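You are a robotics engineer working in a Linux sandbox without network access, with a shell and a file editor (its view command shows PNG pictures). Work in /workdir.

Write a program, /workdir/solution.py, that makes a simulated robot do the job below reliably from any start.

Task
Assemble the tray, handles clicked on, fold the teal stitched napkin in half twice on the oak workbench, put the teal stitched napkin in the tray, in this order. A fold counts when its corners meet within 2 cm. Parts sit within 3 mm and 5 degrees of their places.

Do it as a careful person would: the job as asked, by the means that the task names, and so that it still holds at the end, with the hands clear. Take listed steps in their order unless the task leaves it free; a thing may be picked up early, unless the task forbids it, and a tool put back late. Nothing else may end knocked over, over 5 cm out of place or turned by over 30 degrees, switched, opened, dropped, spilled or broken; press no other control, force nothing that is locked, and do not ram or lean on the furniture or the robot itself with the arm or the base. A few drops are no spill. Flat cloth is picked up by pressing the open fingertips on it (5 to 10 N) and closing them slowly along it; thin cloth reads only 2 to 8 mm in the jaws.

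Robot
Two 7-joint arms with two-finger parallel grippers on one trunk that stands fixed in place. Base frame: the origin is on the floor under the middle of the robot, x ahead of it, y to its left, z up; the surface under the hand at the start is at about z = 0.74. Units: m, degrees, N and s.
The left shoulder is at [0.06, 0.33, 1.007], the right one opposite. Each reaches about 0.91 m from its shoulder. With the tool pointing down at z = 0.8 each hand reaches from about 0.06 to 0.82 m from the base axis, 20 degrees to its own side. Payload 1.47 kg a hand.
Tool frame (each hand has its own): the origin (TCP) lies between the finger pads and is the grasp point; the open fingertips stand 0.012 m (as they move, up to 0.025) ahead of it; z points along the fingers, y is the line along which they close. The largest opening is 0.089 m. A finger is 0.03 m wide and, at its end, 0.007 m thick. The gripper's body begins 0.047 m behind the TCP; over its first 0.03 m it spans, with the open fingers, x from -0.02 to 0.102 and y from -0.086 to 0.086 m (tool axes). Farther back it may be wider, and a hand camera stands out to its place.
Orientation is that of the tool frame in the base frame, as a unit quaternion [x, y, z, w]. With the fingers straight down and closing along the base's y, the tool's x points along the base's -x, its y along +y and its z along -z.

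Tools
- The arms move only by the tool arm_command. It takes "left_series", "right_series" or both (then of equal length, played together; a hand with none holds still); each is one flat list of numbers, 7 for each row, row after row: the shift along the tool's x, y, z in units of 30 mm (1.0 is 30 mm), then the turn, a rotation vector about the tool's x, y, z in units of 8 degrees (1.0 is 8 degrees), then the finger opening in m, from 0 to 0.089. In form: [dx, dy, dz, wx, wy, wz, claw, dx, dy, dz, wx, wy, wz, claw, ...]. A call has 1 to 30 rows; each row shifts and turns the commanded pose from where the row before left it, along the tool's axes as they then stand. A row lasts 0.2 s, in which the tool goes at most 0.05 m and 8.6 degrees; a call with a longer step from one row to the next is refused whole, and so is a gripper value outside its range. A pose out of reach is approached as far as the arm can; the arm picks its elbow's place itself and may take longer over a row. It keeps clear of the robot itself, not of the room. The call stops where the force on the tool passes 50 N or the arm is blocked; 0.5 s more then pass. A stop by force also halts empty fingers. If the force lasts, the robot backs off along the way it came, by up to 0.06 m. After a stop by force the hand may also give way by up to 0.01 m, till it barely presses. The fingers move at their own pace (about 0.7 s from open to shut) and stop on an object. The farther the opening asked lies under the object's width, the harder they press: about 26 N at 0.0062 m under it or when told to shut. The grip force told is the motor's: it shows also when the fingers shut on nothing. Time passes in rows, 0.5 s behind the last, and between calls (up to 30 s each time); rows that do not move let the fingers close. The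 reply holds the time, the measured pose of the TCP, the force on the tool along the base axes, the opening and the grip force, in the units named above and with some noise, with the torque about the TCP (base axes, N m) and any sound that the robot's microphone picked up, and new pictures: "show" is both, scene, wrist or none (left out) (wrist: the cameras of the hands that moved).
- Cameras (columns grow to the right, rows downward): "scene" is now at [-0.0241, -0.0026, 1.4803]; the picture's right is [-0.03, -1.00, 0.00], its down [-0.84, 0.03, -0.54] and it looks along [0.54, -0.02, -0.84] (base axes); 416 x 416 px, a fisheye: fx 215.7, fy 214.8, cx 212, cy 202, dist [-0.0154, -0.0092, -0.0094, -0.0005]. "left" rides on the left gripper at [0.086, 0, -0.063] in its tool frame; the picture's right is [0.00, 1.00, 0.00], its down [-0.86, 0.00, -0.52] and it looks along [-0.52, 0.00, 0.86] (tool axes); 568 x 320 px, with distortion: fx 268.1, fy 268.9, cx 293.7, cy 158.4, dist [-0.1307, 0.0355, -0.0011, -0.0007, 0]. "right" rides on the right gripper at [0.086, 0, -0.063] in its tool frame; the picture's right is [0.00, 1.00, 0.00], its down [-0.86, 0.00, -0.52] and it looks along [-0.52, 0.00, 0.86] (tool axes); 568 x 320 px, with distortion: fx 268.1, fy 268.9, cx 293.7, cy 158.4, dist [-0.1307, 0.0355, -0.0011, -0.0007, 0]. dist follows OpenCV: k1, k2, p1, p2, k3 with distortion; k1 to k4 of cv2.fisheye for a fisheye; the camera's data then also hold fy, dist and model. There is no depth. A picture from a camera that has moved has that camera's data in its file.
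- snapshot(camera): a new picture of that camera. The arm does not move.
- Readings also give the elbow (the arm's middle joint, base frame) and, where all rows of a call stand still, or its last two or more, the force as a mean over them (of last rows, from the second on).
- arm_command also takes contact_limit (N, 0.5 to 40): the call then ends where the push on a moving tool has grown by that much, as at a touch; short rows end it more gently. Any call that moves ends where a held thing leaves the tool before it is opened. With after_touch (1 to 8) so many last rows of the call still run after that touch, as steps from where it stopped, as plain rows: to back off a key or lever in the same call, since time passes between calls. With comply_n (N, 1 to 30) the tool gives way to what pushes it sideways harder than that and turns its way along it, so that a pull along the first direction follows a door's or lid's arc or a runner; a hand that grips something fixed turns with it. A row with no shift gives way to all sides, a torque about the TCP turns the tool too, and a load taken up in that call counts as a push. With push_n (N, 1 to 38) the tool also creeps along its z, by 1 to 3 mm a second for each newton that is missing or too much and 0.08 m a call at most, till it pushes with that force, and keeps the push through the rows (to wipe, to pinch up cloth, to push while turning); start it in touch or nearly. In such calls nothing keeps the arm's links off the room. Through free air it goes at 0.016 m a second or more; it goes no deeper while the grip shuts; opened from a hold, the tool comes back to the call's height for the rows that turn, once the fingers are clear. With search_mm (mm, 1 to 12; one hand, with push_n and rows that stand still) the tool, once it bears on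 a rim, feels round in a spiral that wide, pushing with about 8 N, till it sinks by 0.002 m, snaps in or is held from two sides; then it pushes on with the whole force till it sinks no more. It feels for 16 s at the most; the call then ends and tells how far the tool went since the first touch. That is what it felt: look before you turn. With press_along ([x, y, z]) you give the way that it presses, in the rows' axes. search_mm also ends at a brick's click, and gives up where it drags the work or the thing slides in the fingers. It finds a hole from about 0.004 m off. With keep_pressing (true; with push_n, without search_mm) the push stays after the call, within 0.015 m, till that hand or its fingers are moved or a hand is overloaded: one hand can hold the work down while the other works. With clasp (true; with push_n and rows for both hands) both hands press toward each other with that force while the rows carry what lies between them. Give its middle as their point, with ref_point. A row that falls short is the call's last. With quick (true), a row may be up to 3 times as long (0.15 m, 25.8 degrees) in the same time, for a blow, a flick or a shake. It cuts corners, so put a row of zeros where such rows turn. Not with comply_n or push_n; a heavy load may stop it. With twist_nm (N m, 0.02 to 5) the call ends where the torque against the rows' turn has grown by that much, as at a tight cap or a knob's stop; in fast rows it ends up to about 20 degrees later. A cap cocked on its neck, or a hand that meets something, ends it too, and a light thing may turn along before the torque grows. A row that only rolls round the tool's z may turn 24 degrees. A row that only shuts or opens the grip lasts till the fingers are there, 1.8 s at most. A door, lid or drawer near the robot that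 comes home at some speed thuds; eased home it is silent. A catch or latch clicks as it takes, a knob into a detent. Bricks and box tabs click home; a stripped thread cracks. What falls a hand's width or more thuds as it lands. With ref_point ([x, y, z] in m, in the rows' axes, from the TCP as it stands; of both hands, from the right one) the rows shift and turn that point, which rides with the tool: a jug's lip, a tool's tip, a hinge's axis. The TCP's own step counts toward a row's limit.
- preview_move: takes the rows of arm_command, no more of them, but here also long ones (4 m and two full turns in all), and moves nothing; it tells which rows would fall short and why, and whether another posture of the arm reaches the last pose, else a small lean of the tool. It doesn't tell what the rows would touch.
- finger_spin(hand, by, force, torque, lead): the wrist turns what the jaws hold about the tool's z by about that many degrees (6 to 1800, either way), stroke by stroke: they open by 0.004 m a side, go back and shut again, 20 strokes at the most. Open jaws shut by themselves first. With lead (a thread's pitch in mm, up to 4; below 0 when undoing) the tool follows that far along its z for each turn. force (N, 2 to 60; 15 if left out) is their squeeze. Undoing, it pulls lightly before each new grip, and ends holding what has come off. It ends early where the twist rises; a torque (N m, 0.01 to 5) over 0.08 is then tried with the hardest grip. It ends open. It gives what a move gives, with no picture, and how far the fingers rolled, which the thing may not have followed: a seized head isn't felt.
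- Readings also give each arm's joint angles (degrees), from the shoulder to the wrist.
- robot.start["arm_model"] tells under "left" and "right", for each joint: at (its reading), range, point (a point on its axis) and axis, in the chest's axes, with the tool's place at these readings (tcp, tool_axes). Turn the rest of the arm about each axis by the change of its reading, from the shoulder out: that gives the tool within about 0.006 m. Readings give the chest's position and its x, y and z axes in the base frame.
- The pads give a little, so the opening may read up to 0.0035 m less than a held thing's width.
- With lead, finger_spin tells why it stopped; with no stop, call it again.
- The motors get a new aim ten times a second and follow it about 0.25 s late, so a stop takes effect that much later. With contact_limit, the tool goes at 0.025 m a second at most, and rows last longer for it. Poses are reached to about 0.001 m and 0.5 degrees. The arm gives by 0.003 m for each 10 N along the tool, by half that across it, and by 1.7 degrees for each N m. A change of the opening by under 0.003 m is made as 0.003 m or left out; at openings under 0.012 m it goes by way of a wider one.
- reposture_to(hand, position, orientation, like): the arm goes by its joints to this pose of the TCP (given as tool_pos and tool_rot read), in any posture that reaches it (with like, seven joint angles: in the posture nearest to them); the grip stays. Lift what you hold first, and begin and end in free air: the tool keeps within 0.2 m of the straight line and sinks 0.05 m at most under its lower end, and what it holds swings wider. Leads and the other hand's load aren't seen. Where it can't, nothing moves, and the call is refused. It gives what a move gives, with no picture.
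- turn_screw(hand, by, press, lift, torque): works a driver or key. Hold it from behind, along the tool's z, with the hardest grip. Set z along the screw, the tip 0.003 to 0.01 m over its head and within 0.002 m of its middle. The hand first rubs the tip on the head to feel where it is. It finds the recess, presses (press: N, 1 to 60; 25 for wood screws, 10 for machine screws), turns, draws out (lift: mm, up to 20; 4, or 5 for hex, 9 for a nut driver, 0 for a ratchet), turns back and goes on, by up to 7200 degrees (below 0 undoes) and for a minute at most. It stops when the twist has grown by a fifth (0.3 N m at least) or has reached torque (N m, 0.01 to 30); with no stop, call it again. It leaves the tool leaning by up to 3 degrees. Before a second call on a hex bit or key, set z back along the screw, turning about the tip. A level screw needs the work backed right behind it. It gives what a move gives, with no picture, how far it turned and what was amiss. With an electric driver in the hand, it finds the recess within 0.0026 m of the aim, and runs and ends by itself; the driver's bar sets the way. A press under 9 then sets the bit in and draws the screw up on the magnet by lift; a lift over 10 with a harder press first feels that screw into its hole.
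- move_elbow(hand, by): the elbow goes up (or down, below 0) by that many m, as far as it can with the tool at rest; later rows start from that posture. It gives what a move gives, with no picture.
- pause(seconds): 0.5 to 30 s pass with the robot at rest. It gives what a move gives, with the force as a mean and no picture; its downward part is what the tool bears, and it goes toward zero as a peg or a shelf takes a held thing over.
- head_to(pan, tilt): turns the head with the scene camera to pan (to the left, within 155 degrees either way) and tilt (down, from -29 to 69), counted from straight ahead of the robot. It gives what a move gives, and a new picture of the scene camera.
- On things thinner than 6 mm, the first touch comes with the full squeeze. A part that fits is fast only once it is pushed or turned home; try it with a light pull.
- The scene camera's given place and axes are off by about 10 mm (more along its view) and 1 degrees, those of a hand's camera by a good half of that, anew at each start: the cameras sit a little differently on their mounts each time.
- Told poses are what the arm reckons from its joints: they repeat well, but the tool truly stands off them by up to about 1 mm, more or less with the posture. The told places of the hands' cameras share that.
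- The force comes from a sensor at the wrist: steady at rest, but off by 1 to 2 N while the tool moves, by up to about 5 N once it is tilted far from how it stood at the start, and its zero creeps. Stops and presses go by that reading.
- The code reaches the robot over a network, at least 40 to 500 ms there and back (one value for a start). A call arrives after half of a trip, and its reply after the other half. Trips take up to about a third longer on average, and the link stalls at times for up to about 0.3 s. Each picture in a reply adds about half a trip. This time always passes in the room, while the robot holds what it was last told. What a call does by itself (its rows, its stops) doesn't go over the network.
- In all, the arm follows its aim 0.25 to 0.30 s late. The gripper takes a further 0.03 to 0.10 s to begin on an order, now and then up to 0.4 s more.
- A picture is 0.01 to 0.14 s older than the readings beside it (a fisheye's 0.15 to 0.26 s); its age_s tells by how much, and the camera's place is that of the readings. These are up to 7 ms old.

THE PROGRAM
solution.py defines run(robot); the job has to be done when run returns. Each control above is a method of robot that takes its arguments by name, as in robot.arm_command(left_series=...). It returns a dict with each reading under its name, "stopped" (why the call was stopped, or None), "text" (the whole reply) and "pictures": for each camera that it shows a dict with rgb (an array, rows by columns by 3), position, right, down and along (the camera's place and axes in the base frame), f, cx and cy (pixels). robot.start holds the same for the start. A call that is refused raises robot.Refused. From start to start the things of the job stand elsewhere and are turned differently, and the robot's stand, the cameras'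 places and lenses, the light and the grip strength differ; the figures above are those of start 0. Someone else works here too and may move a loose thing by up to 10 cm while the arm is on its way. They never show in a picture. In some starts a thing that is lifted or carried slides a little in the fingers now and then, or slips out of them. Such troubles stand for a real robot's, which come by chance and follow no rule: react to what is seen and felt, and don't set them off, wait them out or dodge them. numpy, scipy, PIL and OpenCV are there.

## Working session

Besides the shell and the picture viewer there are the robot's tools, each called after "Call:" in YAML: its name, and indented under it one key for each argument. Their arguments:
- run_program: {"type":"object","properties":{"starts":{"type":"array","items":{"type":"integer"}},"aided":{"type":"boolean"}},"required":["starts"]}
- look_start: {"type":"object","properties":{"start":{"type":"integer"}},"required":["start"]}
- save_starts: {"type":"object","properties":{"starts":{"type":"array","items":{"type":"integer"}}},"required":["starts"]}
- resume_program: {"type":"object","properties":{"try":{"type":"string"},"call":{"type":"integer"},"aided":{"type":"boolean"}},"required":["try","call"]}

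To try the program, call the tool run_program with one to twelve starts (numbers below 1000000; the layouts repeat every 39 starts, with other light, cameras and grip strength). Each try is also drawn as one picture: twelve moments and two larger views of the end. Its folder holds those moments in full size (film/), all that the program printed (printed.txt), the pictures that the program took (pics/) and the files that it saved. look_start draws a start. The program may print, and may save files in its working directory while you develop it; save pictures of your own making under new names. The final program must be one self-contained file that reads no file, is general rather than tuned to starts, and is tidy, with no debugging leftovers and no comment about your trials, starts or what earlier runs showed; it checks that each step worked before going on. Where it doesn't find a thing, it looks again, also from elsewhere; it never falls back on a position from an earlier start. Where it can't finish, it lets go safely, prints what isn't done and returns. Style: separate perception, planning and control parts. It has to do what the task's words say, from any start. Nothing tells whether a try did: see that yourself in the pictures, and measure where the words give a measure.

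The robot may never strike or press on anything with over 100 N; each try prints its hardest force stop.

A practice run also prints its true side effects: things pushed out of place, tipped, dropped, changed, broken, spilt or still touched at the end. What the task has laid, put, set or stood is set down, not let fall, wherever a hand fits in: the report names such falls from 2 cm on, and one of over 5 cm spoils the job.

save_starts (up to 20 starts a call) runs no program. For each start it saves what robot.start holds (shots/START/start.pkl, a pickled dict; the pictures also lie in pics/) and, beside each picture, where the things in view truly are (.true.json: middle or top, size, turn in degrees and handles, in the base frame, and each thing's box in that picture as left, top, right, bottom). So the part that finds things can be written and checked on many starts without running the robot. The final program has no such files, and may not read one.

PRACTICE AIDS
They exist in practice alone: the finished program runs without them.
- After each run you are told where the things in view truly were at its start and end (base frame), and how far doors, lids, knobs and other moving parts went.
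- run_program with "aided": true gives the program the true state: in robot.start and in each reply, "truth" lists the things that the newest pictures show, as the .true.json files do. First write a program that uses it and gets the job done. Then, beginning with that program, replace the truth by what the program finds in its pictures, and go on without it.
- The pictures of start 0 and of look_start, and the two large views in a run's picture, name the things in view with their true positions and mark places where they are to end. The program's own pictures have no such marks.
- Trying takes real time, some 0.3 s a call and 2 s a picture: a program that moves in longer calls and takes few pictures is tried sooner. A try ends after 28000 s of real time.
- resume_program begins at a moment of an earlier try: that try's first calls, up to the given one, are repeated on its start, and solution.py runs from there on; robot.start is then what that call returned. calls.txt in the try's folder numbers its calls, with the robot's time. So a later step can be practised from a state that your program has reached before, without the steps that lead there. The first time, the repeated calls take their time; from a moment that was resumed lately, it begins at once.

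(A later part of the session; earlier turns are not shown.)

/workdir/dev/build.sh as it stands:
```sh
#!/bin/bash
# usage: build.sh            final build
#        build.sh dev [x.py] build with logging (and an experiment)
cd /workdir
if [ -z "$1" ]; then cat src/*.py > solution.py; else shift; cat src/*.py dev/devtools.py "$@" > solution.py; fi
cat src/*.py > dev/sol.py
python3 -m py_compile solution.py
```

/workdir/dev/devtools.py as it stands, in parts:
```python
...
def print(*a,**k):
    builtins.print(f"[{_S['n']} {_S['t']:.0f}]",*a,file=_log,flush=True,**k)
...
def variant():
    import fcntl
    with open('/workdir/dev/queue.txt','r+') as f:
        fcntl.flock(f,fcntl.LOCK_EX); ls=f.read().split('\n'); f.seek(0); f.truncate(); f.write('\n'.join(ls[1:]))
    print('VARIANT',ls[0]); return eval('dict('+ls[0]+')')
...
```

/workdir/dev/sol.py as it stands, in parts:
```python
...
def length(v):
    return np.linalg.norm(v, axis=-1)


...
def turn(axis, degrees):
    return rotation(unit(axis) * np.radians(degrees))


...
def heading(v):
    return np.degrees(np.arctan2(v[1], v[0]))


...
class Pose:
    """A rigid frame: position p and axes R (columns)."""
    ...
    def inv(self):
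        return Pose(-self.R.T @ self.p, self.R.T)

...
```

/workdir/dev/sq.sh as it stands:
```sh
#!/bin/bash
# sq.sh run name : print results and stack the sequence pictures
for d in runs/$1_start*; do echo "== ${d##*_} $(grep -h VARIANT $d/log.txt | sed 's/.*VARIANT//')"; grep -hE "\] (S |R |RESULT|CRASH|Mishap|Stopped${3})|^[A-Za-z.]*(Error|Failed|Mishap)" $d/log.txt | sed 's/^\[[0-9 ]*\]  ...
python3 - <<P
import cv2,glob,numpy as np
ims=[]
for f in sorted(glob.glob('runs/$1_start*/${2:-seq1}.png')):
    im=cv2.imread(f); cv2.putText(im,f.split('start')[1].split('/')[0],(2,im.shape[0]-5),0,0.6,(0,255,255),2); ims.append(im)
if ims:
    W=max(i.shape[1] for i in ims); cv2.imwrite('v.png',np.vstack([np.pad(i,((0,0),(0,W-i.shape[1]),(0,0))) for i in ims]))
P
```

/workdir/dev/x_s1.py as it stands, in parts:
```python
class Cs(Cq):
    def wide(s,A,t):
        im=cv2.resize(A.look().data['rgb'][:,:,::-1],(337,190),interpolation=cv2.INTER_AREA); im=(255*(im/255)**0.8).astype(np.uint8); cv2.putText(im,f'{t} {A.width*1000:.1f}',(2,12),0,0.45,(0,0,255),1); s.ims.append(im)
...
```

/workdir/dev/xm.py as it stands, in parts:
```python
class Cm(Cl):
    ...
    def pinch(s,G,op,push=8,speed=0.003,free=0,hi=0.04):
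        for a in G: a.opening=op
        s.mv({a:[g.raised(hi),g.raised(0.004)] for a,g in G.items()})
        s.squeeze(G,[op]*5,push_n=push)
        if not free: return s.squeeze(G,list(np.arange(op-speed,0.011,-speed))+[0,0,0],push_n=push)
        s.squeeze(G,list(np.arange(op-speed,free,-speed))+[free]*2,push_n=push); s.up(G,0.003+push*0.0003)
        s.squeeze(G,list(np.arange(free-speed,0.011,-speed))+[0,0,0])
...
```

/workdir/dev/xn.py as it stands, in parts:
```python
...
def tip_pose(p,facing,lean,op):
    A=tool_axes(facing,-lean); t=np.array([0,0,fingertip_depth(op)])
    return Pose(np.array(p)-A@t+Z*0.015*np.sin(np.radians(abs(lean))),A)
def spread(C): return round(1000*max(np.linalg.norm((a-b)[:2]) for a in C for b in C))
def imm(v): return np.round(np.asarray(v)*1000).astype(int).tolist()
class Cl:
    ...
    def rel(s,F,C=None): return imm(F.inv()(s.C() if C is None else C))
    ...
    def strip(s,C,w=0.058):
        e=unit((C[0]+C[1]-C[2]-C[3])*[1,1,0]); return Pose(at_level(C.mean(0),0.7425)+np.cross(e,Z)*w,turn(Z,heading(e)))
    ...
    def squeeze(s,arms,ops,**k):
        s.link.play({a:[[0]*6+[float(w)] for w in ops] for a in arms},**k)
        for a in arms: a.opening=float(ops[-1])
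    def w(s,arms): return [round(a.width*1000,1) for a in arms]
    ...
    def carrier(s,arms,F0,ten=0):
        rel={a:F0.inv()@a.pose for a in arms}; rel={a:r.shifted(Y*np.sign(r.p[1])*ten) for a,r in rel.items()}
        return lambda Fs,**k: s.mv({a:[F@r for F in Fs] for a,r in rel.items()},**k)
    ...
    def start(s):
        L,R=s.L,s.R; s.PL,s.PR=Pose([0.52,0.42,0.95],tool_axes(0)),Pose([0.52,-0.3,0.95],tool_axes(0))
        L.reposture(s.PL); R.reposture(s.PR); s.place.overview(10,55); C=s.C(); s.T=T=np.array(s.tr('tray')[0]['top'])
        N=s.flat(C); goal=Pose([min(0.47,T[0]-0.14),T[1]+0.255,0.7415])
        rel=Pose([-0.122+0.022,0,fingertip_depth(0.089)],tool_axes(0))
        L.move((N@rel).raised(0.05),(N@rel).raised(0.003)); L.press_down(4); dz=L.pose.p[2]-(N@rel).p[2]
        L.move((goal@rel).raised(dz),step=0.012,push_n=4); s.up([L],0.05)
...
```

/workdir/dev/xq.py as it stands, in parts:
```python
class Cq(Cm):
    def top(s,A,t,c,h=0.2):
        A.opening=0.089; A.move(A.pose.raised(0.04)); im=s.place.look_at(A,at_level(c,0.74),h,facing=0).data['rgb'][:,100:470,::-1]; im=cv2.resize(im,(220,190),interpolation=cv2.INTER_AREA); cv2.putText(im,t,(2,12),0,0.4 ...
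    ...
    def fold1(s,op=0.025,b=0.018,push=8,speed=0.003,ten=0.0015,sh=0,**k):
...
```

Call:
run_program:
  starts: [0,1,2,4,5,7,22,33]
  aided: true

```text
start 0: the program ran to its end; ended at 91 s after 33 calls; force stops 0; side effects: none; picture: runs/047_start0/film.png
truly, at the start (base frame, m): notched tray side middle [0.588, -0.17, 0.767], turned 0.0 degrees; plain tray side middle [0.588, -0.216, 0.763], turned 0.0 degrees; notched tray side middle [0.588, -0.262, 0.767], turned 0.0 degrees; plain tray side middle [0.588, -0.308, 0.763], turned 0.0 degrees; brass handle middle [0.738, -0.337, 0.744], turned -130.0 degrees; brass handle middle [0.463, -0.348, 0.748], turned -152.0 degrees; teal stitched napkin middle [0.542, 0.271, 0.741], its own corners [[0.634, 0.118, 0.741], [0.694, 0.354, 0.742], [0.456, 0.418, 0.741], [0.395, 0.182, 0.743]], 100% lying open; oak workbench top [0.598, -0.34, 0.74], turned -90.0 degrees; tray top [0.588, -0.025, 0.754], turned -90.0 degrees; tray parts board middle [0.588, -0.16, 0.751], turned -90.0 degrees; napkin tray middle [0.588, -0.025, 0.75], turned -90.0 degrees
truly, at the end (base frame, m): notched tray side middle [0.588, -0.17, 0.767], turned 0.0 degrees; plain tray side middle [0.588, -0.216, 0.763], turned 0.0 degrees; notched tray side middle [0.588, -0.262, 0.767], turned 0.0 degrees; plain tray side middle [0.588, -0.308, 0.763], turned 0.0 degrees; brass handle middle [0.463, -0.348, 0.748], turned -152.0 degrees; teal stitched napkin middle [0.335, 0.042, 0.745], its own corners [[0.284, 0.108, 0.741], [0.288, 0.102, 0.742], [0.284, 0.107, 0.742], [0.27, 0.095, 0.741]], 27% lying open; oak workbench top [0.598, -0.34, 0.74], turned -90.0 degrees; tray top [0.588, -0.025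, 0.754], turned -90.0 degrees; tray parts board middle [0.588, -0.16, 0.751], turned -90.0 degrees; napkin tray middle [0.588, -0.025, 0.75], turned -90.0 degrees

start 1: the program ran to its end; ended at 89 s after 32 calls; force stops 0; side effects: none; picture: runs/047_start1/film.png
truly, at the start (base frame, m): notched tray side middle [0.588, -0.17, 0.767], turned 0.0 degrees; plain tray side middle [0.588, -0.216, 0.763], turned 0.0 degrees; notched tray side middle [0.588, -0.262, 0.767], turned 0.0 degrees; plain tray side middle [0.588, -0.308, 0.763], turned 0.0 degrees; brass handle middle [0.636, -0.119, 0.758], turned -125.0 degrees; brass handle middle [0.58, -0.384, 0.75], turned 47.0 degrees; teal stitched napkin middle [0.62, 0.289, 0.741], its own corners [[0.699, 0.128, 0.741], [0.779, 0.359, 0.742], [0.547, 0.443, 0.741], [0.467, 0.212, 0.743]], 100% lying open; oak workbench top [0.598, -0.34, 0.74], turned -90.0 degrees; tray top [0.588, -0.025, 0.754], turned -90.0 degrees; napkin tray middle [0.588, -0.025, 0.75], turned -90.0 degrees
truly, at the end (base frame, m): notched tray side middle [0.588, -0.17, 0.767], turned 0.0 degrees; plain tray side middle [0.588, -0.216, 0.763], turned 0.0 degrees; notched tray side middle [0.588, -0.262, 0.767], turned 0.0 degrees; plain tray side middle [0.588, -0.308, 0.763], turned 0.0 degrees; brass handle middle [0.636, -0.119, 0.758], turned -125.0 degrees; brass handle middle [0.58, -0.384, 0.75], turned 47.0 degrees; teal stitched napkin middle [0.332, 0.032, 0.746], its own corners [[0.287, 0.117, 0.741], [0.281, 0.06, 0.741], [0.278, 0.086, 0.742], [0.262, 0.086, 0.741]], 29% lying open; oak workbench top [0.598, -0.34, 0.74], turned -90.0 degrees; tray top [0.588, -0.025, 0.754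], turned -90.0 degrees; tray parts board middle [0.588, -0.16, 0.751], turned -90.0 degrees; napkin tray middle [0.588, -0.025, 0.75], turned -90.0 degrees

start 2: the program ran to its end; ended at 79 s after 33 calls; force stops 0; side effects: none; picture: runs/047_start2/film.png
truly, at the start (base frame, m): notched tray side middle [0.638, -0.27, 0.767], turned 0.0 degrees; plain tray side middle [0.638, -0.316, 0.763], turned 0.0 degrees; notched tray side middle [0.638, -0.362, 0.767], turned 0.0 degrees; plain tray side middle [0.638, -0.408, 0.763], turned 0.0 degrees; brass handle middle [0.73, -0.445, 0.75], turned 35.0 degrees; brass handle middle [0.558, -0.462, 0.75], turned 84.0 degrees; teal stitched napkin middle [0.661, 0.178, 0.741], its own corners [[0.826, 0.109, 0.741], [0.735, 0.335, 0.742], [0.505, 0.246, 0.741], [0.596, 0.019, 0.743]], 100% lying open; oak workbench top [0.648, -0.44, 0.74], turned -90.0 degrees; tray top [0.638, -0.125, 0.754], turned -90.0 degrees; napkin tray middle [0.638, -0.125, 0.75], turned -90.0 degrees
truly, at the end (base frame, m): notched tray side middle [0.638, -0.27, 0.767], turned 0.0 degrees; plain tray side middle [0.638, -0.316, 0.763], turned 0.0 degrees; notched tray side middle [0.638, -0.362, 0.767], turned 0.0 degrees; plain tray side middle [0.638, -0.408, 0.763], turned 0.0 degrees; brass handle middle [0.558, -0.462, 0.75], turned 84.0 degrees; teal stitched napkin middle [0.383, 0.043, 0.744], its own corners [[0.332, 0.113, 0.741], [0.333, 0.103, 0.742], [0.328, 0.104, 0.741], [0.317, 0.095, 0.741]], 28% lying open; tray top [0.638, -0.125, 0.754], turned -90.0 degrees; tray parts board middle [0.638, -0.26, 0.751], turned -90.0 degrees; napkin tray middle [0.638, -0.125, 0.75], turned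 -90.0 degrees

start 4: the program ran to its end; ended at 81 s after 33 calls; force stops 0; side effects: none; picture: runs/047_start4/film.png
truly, at the start (base frame, m): notched tray side middle [0.588, -0.17, 0.767], turned 0.0 degrees; plain tray side middle [0.588, -0.216, 0.763], turned 0.0 degrees; notched tray side middle [0.588, -0.262, 0.767], turned 0.0 degrees; plain tray side middle [0.588, -0.308, 0.763], turned 0.0 degrees; brass handle middle [0.62, -0.43, 0.747], turned 50.0 degrees; brass handle middle [0.529, -0.4, 0.75], turned -177.0 degrees; teal stitched napkin middle [0.567, 0.287, 0.741], its own corners [[0.732, 0.219, 0.741], [0.64, 0.445, 0.742], [0.41, 0.354, 0.741], [0.503, 0.128, 0.743]], 100% lying open; oak workbench top [0.598, -0.34, 0.74], turned -90.0 degrees; tray top [0.588, -0.025, 0.754], turned -90.0 degrees; tray parts board middle [0.588, -0.16, 0.751], turned -90.0 degrees; napkin tray middle [0.588, -0.025, 0.75], turned -90.0 degrees
truly, at the end (base frame, m): notched tray side middle [0.588, -0.17, 0.767], turned 0.0 degrees; plain tray side middle [0.588, -0.216, 0.763], turned 0.0 degrees; notched tray side middle [0.588, -0.262, 0.767], turned 0.0 degrees; plain tray side middle [0.588, -0.308, 0.763], turned 0.0 degrees; brass handle middle [0.62, -0.43, 0.747], turned 50.0 degrees; brass handle middle [0.529, -0.4, 0.75], turned -177.0 degrees; teal stitched napkin middle [0.33, 0.033, 0.744], its own corners [[0.277, 0.108, 0.741], [0.282, 0.084, 0.743], [0.277, 0.091, 0.742], [0.263, 0.091, 0.741]], 29% lying open; oak workbench top [0.598, -0.34, 0.74], turned -90.0 degrees; tray top [0.588, -0.025, 0.754], turned -90.0 degrees; tray parts board middle [0.588, -0.16, 0.751], turned -90.0 degrees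; napkin tray middle [0.588, -0.025, 0.75], turned -90.0 degrees

start 5: the program ran to its end; ended at 86 s after 32 calls; force stops 0; side effects: none; picture: runs/047_start5/film.png
truly, at the start (base frame, m): notched tray side middle [0.588, -0.17, 0.767], turned 0.0 degrees; plain tray side middle [0.588, -0.216, 0.763], turned 0.0 degrees; notched tray side middle [0.588, -0.262, 0.767], turned 0.0 degrees; plain tray side middle [0.588, -0.308, 0.763], turned 0.0 degrees; brass handle middle [0.693, -0.371, 0.75], turned 72.0 degrees; brass handle middle [0.604, -0.414, 0.749], turned 12.0 degrees; teal stitched napkin middle [0.557, 0.253, 0.741], its own corners [[0.713, 0.165, 0.741], [0.649, 0.401, 0.742], [0.41, 0.338, 0.741], [0.474, 0.103, 0.743]], 100% lying open; oak workbench top [0.598, -0.34, 0.74], turned -90.0 degrees; tray top [0.588, -0.025, 0.754], turned -90.0 degrees; tray parts board middle [0.588, -0.16, 0.751], turned -90.0 degrees; napkin tray middle [0.588, -0.025, 0.75], turned -90.0 degrees
truly, at the end (base frame, m): notched tray side middle [0.588, -0.17, 0.767], turned 0.0 degrees; plain tray side middle [0.588, -0.216, 0.763], turned 0.0 degrees; notched tray side middle [0.588, -0.262, 0.767], turned 0.0 degrees; plain tray side middle [0.588, -0.308, 0.763], turned 0.0 degrees; brass handle middle [0.604, -0.414, 0.749], turned 12.0 degrees; teal stitched napkin middle [0.326, 0.026, 0.746], its own corners [[0.264, 0.098, 0.741], [0.273, 0.01, 0.744], [0.27, 0.05, 0.742], [0.264, 0.089, 0.741]], 27% lying open; oak workbench top [0.598, -0.34, 0.74], turned -90.0 degrees; tray top [0.588, -0.025, 0.754], turned -90.0 degrees; tray parts board middle [0.588, -0.16, 0.751], turned -90.0 degrees; napkin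 tray middle [0.588, -0.025, 0.75], turned -90.0 degrees

start 7: the program ran to its end; ended at 89 s after 33 calls; force stops 0; side effects: none; picture: runs/047_start7/film.png
truly, at the start (base frame, m): notched tray side middle [0.588, -0.22, 0.767], turned 0.0 degrees; plain tray side middle [0.588, -0.266, 0.763], turned 0.0 degrees; notched tray side middle [0.588, -0.312, 0.767], turned 0.0 degrees; plain tray side middle [0.588, -0.358, 0.763], turned 0.0 degrees; brass handle middle [0.609, -0.177, 0.757], turned -108.0 degrees; brass handle middle [0.479, -0.405, 0.75], turned -11.0 degrees; teal stitched napkin middle [0.559, 0.209, 0.741], its own corners [[0.667, 0.066, 0.741], [0.703, 0.308, 0.742], [0.459, 0.346, 0.741], [0.424, 0.104, 0.743]], 100% lying open; oak workbench top [0.598, -0.39, 0.74], turned -90.0 degrees; tray top [0.588, -0.075, 0.754], turned -90.0 degrees; tray parts board middle [0.588, -0.21, 0.751], turned -90.0 degrees; napkin tray middle [0.588, -0.075, 0.75], turned -90.0 degrees
truly, at the end (base frame, m): notched tray side middle [0.588, -0.22, 0.767], turned 0.0 degrees; plain tray side middle [0.588, -0.266, 0.763], turned 0.0 degrees; notched tray side middle [0.588, -0.312, 0.767], turned 0.0 degrees; plain tray side middle [0.588, -0.358, 0.763], turned 0.0 degrees; brass handle middle [0.609, -0.177, 0.757], turned -108.0 degrees; brass handle middle [0.479, -0.405, 0.75], turned -11.0 degrees; teal stitched napkin middle [0.327, 0.043, 0.745], its own corners [[0.277, 0.117, 0.741], [0.271, 0.071, 0.741], [0.268, 0.092, 0.742], [0.259, 0.099, 0.741]], 29% lying open; oak workbench top [0.598, -0.39, 0.74], turned -90.0 degrees; tray top [0.588, -0.075, 0.754], turned -90.0 degrees; tray parts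 board middle [0.588, -0.21, 0.751], turned -90.0 degrees; napkin tray middle [0.588, -0.075, 0.75], turned -90.0 degrees

start 22: the program ran to its end; ended at 90 s after 33 calls; force stops 0; side effects: none; picture: runs/047_start22/film.png
truly, at the start (base frame, m): notched tray side middle [0.588, -0.32, 0.767], turned 0.0 degrees; plain tray side middle [0.588, -0.366, 0.763], turned 0.0 degrees; notched tray side middle [0.588, -0.412, 0.767], turned 0.0 degrees; plain tray side middle [0.588, -0.458, 0.763], turned 0.0 degrees; brass handle middle [0.666, -0.487, 0.75], turned -1.0 degrees; brass handle middle [0.491, -0.508, 0.75], turned -82.0 degrees; teal stitched napkin middle [0.551, 0.112, 0.741], its own corners [[0.685, -0.008, 0.741], [0.673, 0.236, 0.742], [0.426, 0.227, 0.741], [0.438, -0.017, 0.743]], 100% lying open; oak workbench top [0.598, -0.49, 0.74], turned -90.0 degrees; tray top [0.588, -0.175, 0.754], turned -90.0 degrees; napkin tray middle [0.588, -0.175, 0.75], turned -90.0 degrees; tray parts board middle [0.588, -0.31, 0.751], turned -90.0 degrees
truly, at the end (base frame, m): notched tray side middle [0.588, -0.32, 0.767], turned 0.0 degrees; plain tray side middle [0.588, -0.366, 0.763], turned 0.0 degrees; notched tray side middle [0.588, -0.412, 0.767], turned 0.0 degrees; plain tray side middle [0.588, -0.458, 0.763], turned 0.0 degrees; brass handle middle [0.491, -0.508, 0.75], turned -82.0 degrees; teal stitched napkin middle [0.376, 0.029, 0.747], its own corners [[0.37, 0.065, 0.741], [0.314, 0.016, 0.743], [0.326, 0.065, 0.741], [0.276, 0.069, 0.741]], 33% lying open; oak workbench top [0.598, -0.49, 0.74], turned -90.0 degrees; tray top [0.588, -0.175, 0.754], turned -90.0 degrees; tray parts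 board middle [0.588, -0.31, 0.751], turned -90.0 degrees; napkin tray middle [0.588, -0.175, 0.75], turned -90.0 degrees

start 33: the program ran to its end; ended at 89 s after 33 calls; force stops 0; side effects: none; picture: runs/047_start33/film.png
truly, at the start (base frame, m): notched tray side middle [0.638, -0.17, 0.767], turned 0.0 degrees; plain tray side middle [0.638, -0.216, 0.763], turned 0.0 degrees; notched tray side middle [0.638, -0.262, 0.767], turned 0.0 degrees; plain tray side middle [0.638, -0.308, 0.763], turned 0.0 degrees; brass handle middle [0.688, -0.238, 0.764], turned -4.0 degrees; brass handle middle [0.568, -0.393, 0.75], turned -41.0 degrees; teal stitched napkin middle [0.648, 0.294, 0.741], its own corners [[0.814, 0.229, 0.741], [0.718, 0.453, 0.742], [0.49, 0.358, 0.741], [0.586, 0.134, 0.743]], 100% lying open; oak workbench top [0.648, -0.34, 0.74], turned -90.0 degrees; tray top [0.638, -0.025, 0.754], turned -90.0 degrees; tray parts board middle [0.638, -0.16, 0.751], turned -90.0 degrees; napkin tray middle [0.638, -0.025, 0.75], turned -90.0 degrees
truly, at the end (base frame, m): notched tray side middle [0.638, -0.17, 0.767], turned 0.0 degrees; plain tray side middle [0.638, -0.216, 0.763], turned 0.0 degrees; notched tray side middle [0.638, -0.262, 0.767], turned 0.0 degrees; plain tray side middle [0.638, -0.308, 0.763], turned 0.0 degrees; brass handle middle [0.568, -0.393, 0.75], turned -41.0 degrees; teal stitched napkin middle [0.384, 0.036, 0.744], its own corners [[0.331, 0.109, 0.741], [0.333, 0.086, 0.742], [0.327, 0.093, 0.743], [0.318, 0.095, 0.741]], 29% lying open; oak workbench top [0.648, -0.34, 0.74], turned -90.0 degrees; tray top [0.638, -0.025, 0.754], turned -90.0 degrees; tray parts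 board middle [0.638, -0.16, 0.751], turned -90.0 degrees; napkin tray middle [0.638, -0.025, 0.75], turned -90.0 degrees
```

```bash
cd /workdir && dev/sq.sh 047 seq1
```

```text
== start0  op=0.04,asym=0
R1 [[4,2],[-2,1]] 12 w [2.0,3.2] in [-10,13,-11,13] hang [-118,-120,-122,-118]
pinch2 [8.4,8.4] [[-6,-7],[-4,-8],[14,-2],[17,1]]
hang [[12,51,-22],[13,53,-20],[-10,50,-203],[-19,58,-195]] [8.4]
mid [[-134,50,62],[-133,52,64],[5,45,-2],[-9,58,-2]]
late [[-26,45,4],[-25,47,7],[4,45,-2],[-9,58,-2]]
R2 19 [[-1,-6,1],[4,-2,1],[5,-2,-1],[-8,11,-1]] 29
== start1  op=0.055
R1 [[-1,-12],[15,-12]] 13 w [2.0,2.0] in [-10,15,-13,9] hang [-119,-114,-115,-129]
pinch2 [2.3] [[-12,-8],[-11,-14],[21,-3],[28,2]]
hang [[14,54,-12],[21,53,-16],[-4,45,-207],[-11,64,-180]] [2.3]
mid [[-132,52,60],[-125,49,54],[10,41,-2],[-20,67,-2]]
late [[-57,46,18],[-51,44,14],[10,42,-2],[-21,67,-2]]
R2 57 [[-27,-4,0],[-1,-1,1],[30,-10,0],[-1,15,0]] 32
== start2  op=0.04,asym=0
R1 [[2,0],[-1,0]] 13 w [1.7,1.7] in [-9,14,-9,15] hang [-118,-117,-120,-118]
pinch2 [8.0,8.4] [[2,-16],[5,-21],[13,2],[17,4]]
hang [[30,46,-11],[32,45,-9],[-8,50,-206],[-17,58,-197]] [8.4]
mid [[-120,47,74],[-119,47,75],[6,48,-2],[-12,62,-2]]
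late [[-10,43,16],[-9,43,18],[5,48,-2],[-12,62,-2]]
R2 23 [[-1,-6,1],[0,-1,0],[9,-5,0],[-9,11,0]] 23
== start22  op=0.032
R1 [[4,0],[-2,0]] 13 w [2.1,2.1] in [-10,14,-8,14] hang [-117,-119,-121,-118]
pinch2 [6.7,7.6] [[-2,-5],[-1,-7],[8,-2],[13,2]]
hang [[17,-57,-146],[30,49,-12],[-57,-44,-231],[-8,55,-206]] [7.6]
mid [[-69,51,24],[-123,52,81],[-38,-40,-2],[3,51,-2]]
late [[-89,13,8],[-39,-6,10],[-41,-41,-2],[-35,52,-2]]
R2 94 [[-38,8,2],[11,-5,-1],[11,-48,-1],[15,45,-1]] 30
== start33  op=0.04
R1 [[2,1],[-2,-1]] 12 w [1.7,1.7] in [-9,13,-10,13] hang [-119,-119,-120,-118]
pinch2 [8.1,8.4] [[-4,-6],[-2,-6],[14,-1],[16,2]]
hang [[19,55,-18],[19,58,-13],[-12,55,-205],[-19,61,-196]] [8.1]
mid [[-130,52,68],[-132,56,71],[5,47,-2],[-9,61,-2]]
late [[-39,49,10],[-41,54,16],[5,47,-2],[-10,61,-2]]
R2 23 [[-10,-6,0],[-3,0,1],[13,-4,-1],[-1,9,-1]] 21
== start4  op=0.04
R1 [[1,2],[-2,0]] 10 w [1.5,1.5] in [-9,14,-9,15] hang [-119,-118,-120,-118]
pinch2 [8.0,8.4] [[2,-23],[6,-25],[14,0],[17,2]]
hang [[33,41,-6],[35,38,-7],[-9,55,-205],[-15,66,-194]] [8.0]
mid [[-117,42,77],[-115,39,76],[0,51,-2],[-17,66,-2]]
late [[-35,43,18],[-33,41,17],[1,51,-2],[-17,66,-2]]
R2 25 [[-9,-7,1],[-3,-2,0],[14,-2,-1],[-3,12,-1]] 21
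== start5  op=0.04,a=0.018
R1 [[4,2],[-2,1]] 12 w [1.9,1.9] in [-9,14,-10,14] hang [-118,-120,-121,-118]
pinch2 [2.9] [[-9,-5],[-7,-7],[17,-3],[20,-2]]
hang [[7,52,-39],[10,57,-24],[-19,58,-195],[-26,60,-188]] [2.9]
mid [[-132,50,41],[-132,55,55],[-2,63,-2],[-10,63,-2]]
late [[-84,55,0],[-52,57,5],[0,63,-2],[-10,63,-2]]
R2 88 [[-52,-5,2],[-12,-2,0],[36,4,-1],[27,4,-1]] 25
== start7  op=0.04,off=0.015
R1 [[4,0],[-1,0]] 13 w [2.0,3.2] in [-10,14,-11,13] hang [-118,-119,-120,-117]
pinch2 [8.0,3.2] [[-18,-2],[-17,-3],[15,5],[22,12]]
hang [[2,40,-9],[6,42,-9],[1,40,-201],[-12,58,-190]] [2.8]
mid [[-148,55,72],[-143,57,72],[7,51,-2],[-12,69,-2]]
late [[-59,57,15],[-54,59,15],[7,51,-2],[-12,69,-2]]
R2 46 [[-24,-2,0],[-3,1,1],[22,-8,0],[4,10,0]] 31
```

View /workdir/v.png

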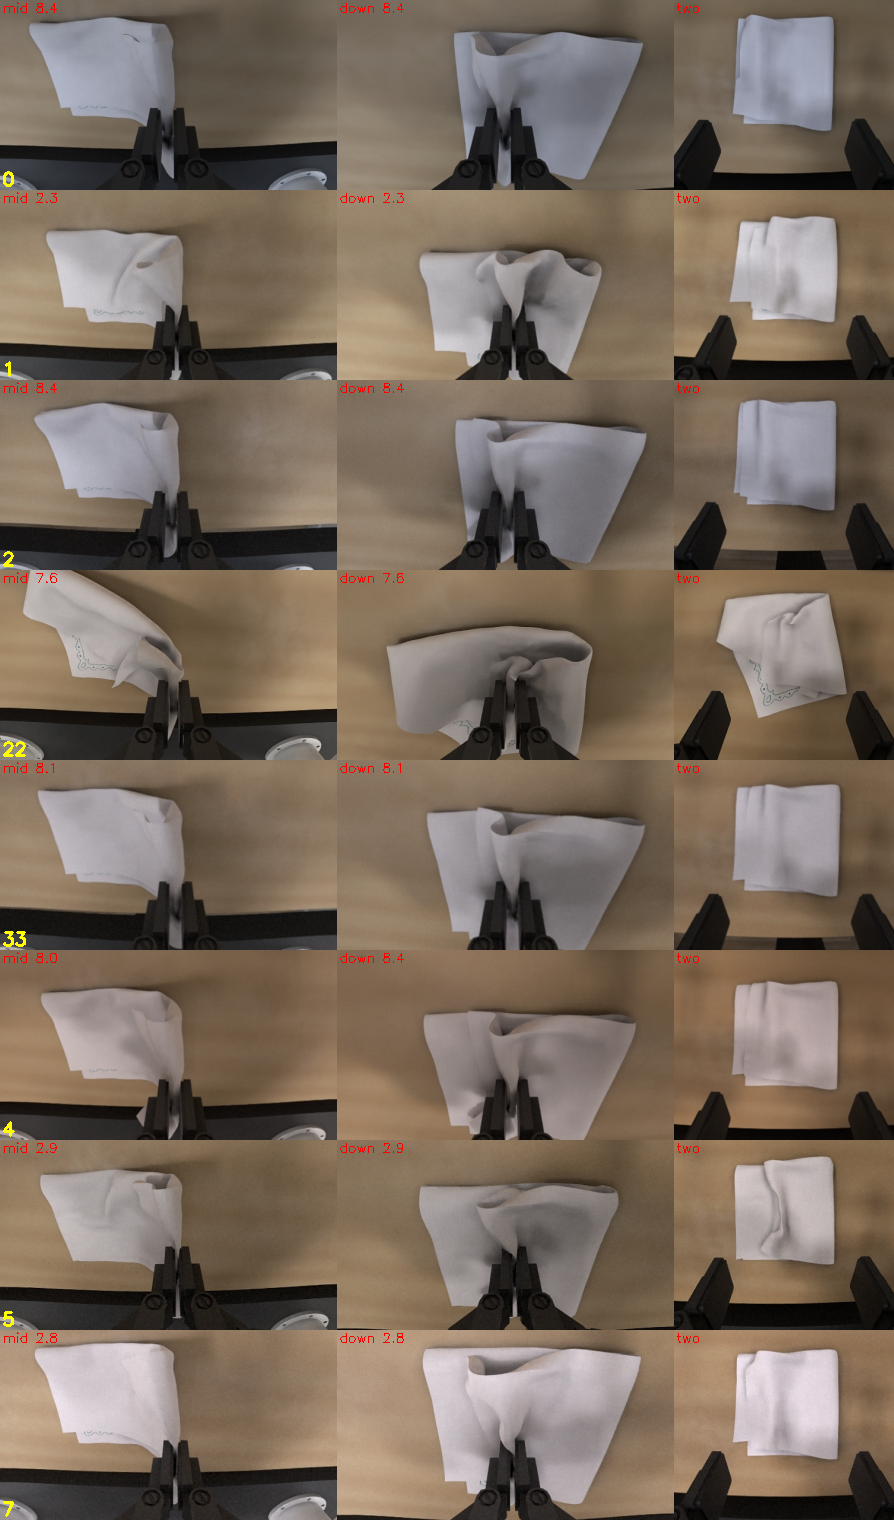

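```bash
cd /workdir && for f in $(grep -lE "pinched" runs/0*/printed.txt runs/0*/log.txt 2>/dev/null); do echo "$f $(grep -h -E 'VARIANT|RESULT' $f | tr '\n' ' ' | cut -c1-200)"; done | head -30
```

```text
runs/012_start0/log.txt 
runs/013_start22/log.txt VARIANT kind='P',op=0.022,a=0.017,b=0.016,end=0.015,h=0.095,z=0.008,slack=0.002,lean=0 RESULT [(np.float64(-13.03), np.float64(0.53)), (np.float64(-15.17), np.float64(4.45))] 
runs/013_start61/log.txt VARIANT kind='Q',op=0.022,a=0.003,b=0.017,end=0.010,h=0.095,z=0.008,slack=0.002,lean=30 RESULT [(np.float64(-16.88), np.float64(-3.62)), (np.float64(-19.13), np.float64(3.31))] 
runs/014_start100/log.txt VARIANT a=0.012,l1=20,stroke=0.03,sz=-0.002,end=0.012 RESULT [[-148.27, -132.49], [-8.1, 2.71]] 
runs/014_start22/log.txt VARIANT a=0.008,l1=45 RESULT [[-34.01, -0.24], [-167.66, 124.98]] 
runs/014_start61/log.txt VARIANT a=0.005,l0=-30,l1=40,end=0.008 RESULT [[-247.16, -0.0], [-247.16, 0.0]] 
runs/015_start22/log.txt VARIANT op=0.04,op2=0.06,way=-1 RESULT1 [[-1.96, -1.07], [-3.96, -1.14]] RESULT2 39.6 [[-6.79, -19.51], [-1.22, 19.72], [9.5, 0.1], [-1.49, -0.3]] 
runs/015_start61/log.txt VARIANT op=0.03,op2=0.04 RESULT1 [[-2.67, -9.1], [-22.58, -11.83]] RESULT2 63.3 [[-8.36, -31.58], [-4.65, 31.6], [-2.96, 12.65], [15.97, -12.68]] 
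runs/018_start26/log.txt VARIANT two=0 RESULT1 [[-2.0, -6.0], [6.0, -6.0]] RESULT2 23.5 [[6.25, 12.75], [-3.75, -5.25], [-3.75, 2.75], [1.25, -10.25]] 
runs/018_start65/log.txt VARIANT two=1 RESULT1 [[7.0, -8.0], [14.0, -10.0]] RESULT2 80.0 [[11.0, -4.75], [33.0, 27.25], [-23.0, 9.25], [-21.0, -31.75]] 
runs/019_start0/log.txt VARIANT ten=0.002 RESULT1 [[9.0, 4.0], [-2.0, 3.0]] RESULT2 61.5 [[-89, -66, -3], [-81, -76, -3], [-109, -45, -3], [-52, -22, -4]] 
runs/019_start13/log.txt VARIANT ten=0.003,op=0.05,op2=0.055 RESULT1 [[7.0, -2.0], [6.0, -2.0]] RESULT2 22.6 [[-95, -46, -2], [-93, -53, -2], [-109, -37, -3], [-96, -51, -3]] 
runs/019_start2/log.txt VARIANT ten=0.003,op=0.05,op2=0.055 RESULT1 [[7.0, -4.0], [9.0, -4.0]] RESULT2 21.3 [[-91, -52, -2], [-92, -58, -2], [-106, -42, -3], [-93, -56, -3]] 
runs/019_start4/log.txt VARIANT ten=0.002 RESULT1 [[-6.0, -11.0], [11.0, -12.0]] RESULT2 25.0 [[-95, -55, -2], [-102, -52, 0], [-115, -47, -3], [-95, -62, -3]] 
runs/020_start0/log.txt VARIANT slow=2,op=0.06,op2=0.06,in3=0.008 RESULT1 [[-4.36, -2.65], [-3.07, -3.25]] RESULT2 50.2 [[-131, 98, -3], [-137, 102, -3], [-141, 94, -3], [-166, 62, -3]] RESULT3 49.5 [[-123, 178, -3], [-129, 
runs/020_start11/log.txt VARIANT slow=2,op=0.044,op2=0.044,in3=0.008,push=10 RESULT1 [[-16.4, -1.71], [-18.28, -2.4]] RESULT2 17.0 [[-114, 98, -3], [-104, 87, -4], [-117, 98, -2], [-109, 96, 2]] RESULT3 17.0 [[-114, 178, -3],
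runs/020_start12/log.txt VARIANT slow=1 RESULT1 [[-13.75, -6.07], [-6.75, -7.78]] RESULT2 56.9 [[-108, 21, -3], [-52, 11, -3], [-101, 37, -3], [-96, 23, 3]] RESULT3 36.1 [[-105, 4, -3], [-76, 6, -3], [-110, 18, -3], [-93, 13,
runs/020_start2/log.txt VARIANT slow=2 RESULT1 [[-2.48, -1.97], [-2.14, -2.91]] RESULT2 33.2 [[-121, 21, -3], [-109, 52, -4], [-132, 38, -3], [-134, 40, 0]] RESULT3 60.4 [[-96, 0, 4], [-99, 23, -2], [-70, 54, -3], [-89, 60, 
runs/021_start0/log.txt VARIANT two=1,two3=0 RESULT1 [[7.0, 0.0], [6.0, -1.0]] RESULT1b [[-1.0, -6.0], [-1.0, -6.0]] [[122, 56, -2], [123, 62, -2], [-122, 53, -2], [-121, 59, 1]] RESULT2 63.4 [[-89, -2, -4], [-96, 52, -3], [
runs/021_start1/log.txt VARIANT two=0,off=0.012,off3=0.012 RESULT1 [[-1.0, -2.0], [0.0, -3.0]] RESULT2 46.7 [[-107, 51, 2], [-61, 43, -3], [-94, 61, 6], [-90, 58, 12]] 0.772 RESULT3 36.6 [[-102, 58, -3], [-72, 79, -3], [-86,
runs/021_start2/log.txt VARIANT two=0,off=0.0 RESULT1 [[12.0, 5.0], [2.0, 5.0]] RESULT2 111.2 [[-52, 53, -3], [-77, 35, -3], [-77, -48, -4], [-93, 62, 2]] 0.776 RESULT3 124.6 [[-48, 52, -4], [-47, 41, -1], [-56, -53, -3], [-
runs/021_start4/log.txt VARIANT two=1,two3=1 RESULT1 [[18.0, 6.0], [2.0, 6.0]] RESULT1b [[7.0, -17.0], [5.0, -1.0]] [[124, 52, -2], [117, 69, -2], [-121, 56, -2], [-126, 57, 0]] RESULT2 30.0 [[-106, 39, -3], [-88, 62, -3], [
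```

```bash
cd /workdir && sed -n '1,/^    def fold2/p' dev/x_s1.py | sed '$d' > dev/xs.py && cat > dev/x_s2.py <<'E'
class Ct(Cs):
    def fold2(s,op=0.04,a=0.01,off=0.0,push=8,speed=0.003,lean=20,e=0.005,mode='P',ze=0.01,rel=0.03,exit=30,hh=0.9):
        L=s.L; C=s.C(); F=s.strip(C); half=length(C[0]+C[1]-C[2]-C[3])/4
        if mode=='P': E=F@Pose([half-a-op/2,off,0]); flap=a+op; face=heading(-F.R[:,1]); piv=0
        else: E=F@Pose([half-a,off,0]); flap=a+0.015; face=heading(-F.R[:,0]); piv=0.015
        s.pinch({L:tip_pose(E.p,face,0,op)},op,push,speed); ws=s.w([L])
        d=F.inv()(s.C())-F.inv()(C); print('S pinch2',ws,imm(d[:,:2])); own=E.inv()(C[:2].mean(0))
        mv=s.carrier([L],E); r=half-flap
        def goal(B):
            b=F.inv()(B[2:].mean(0)); return F@Pose([b[0]+flap+e-piv,b[1]-own[1],0])
        at=lambda g,x,h,l:g@Pose([x,0,h+piv*np.sin(np.radians(l))],turn(Y,-l))
        g=goal(s.C()); x0=g.inv()(E.p)[0]
        arc=lambda g,t:at(g,x0*(1+np.cos(t*np.pi))/2,hh*r*np.sin(t*np.pi)+ze*t,lean*t)
        mv([arc(g,t) for t in(0.1,0.2,0.35,0.5)],step=0.012,rest=2); B=s.C(); s.wide(L,'mid'); print('S mid',s.rel(F,B)); g=goal(B)
        mv([arc(g,t) for t in(0.65,0.8,0.9)],step=0.012,rest=2); B=s.C(); print('S late',s.rel(F,B)); g=goal(B)
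        mv([arc(g,1.0)],step=0.008,rest=2); s.wide(L,'down'); s.squeeze([L],[rel]*4); s.wide(L,'open')
        x=np.radians(exit); mv([at(g,-0.05*np.cos(x),ze+0.05*np.sin(x),lean),at(g,-0.055,0.07,0)],step=0.008)
        C=s.C(); s.top(L,'two',s.t['centre']); C=s.C(); l=F.inv()(C)
        print('RESULT2',spread(C),imm(l-l.mean(0)),s.topz)
def experiment(robot):
    K=Ct(robot); K.ims=[]; v=variant(); K.start(); K.fold1(); K.fold2(**v); cv2.imwrite('seq1.png',np.hstack(K.ims))
E
dev/build.sh dev dev/xn.py dev/xm.py dev/xq.py dev/xs.py dev/x_s2.py
cat > dev/queue.txt <<'E'
op=0.04
op=0.04,lean=0,exit=10
op=0.04,a=0.006,off=0.01
op=0.04,exit=70
mode='Q',op=0.04,a=0.005
mode='Q',op=0.04,a=0.012
mode='Q',op=0.055,a=0.005,rel=0.045
mode='Q',op=0.04,a=0.005,lean=0,exit=10
E
```

```text
(no output)
```

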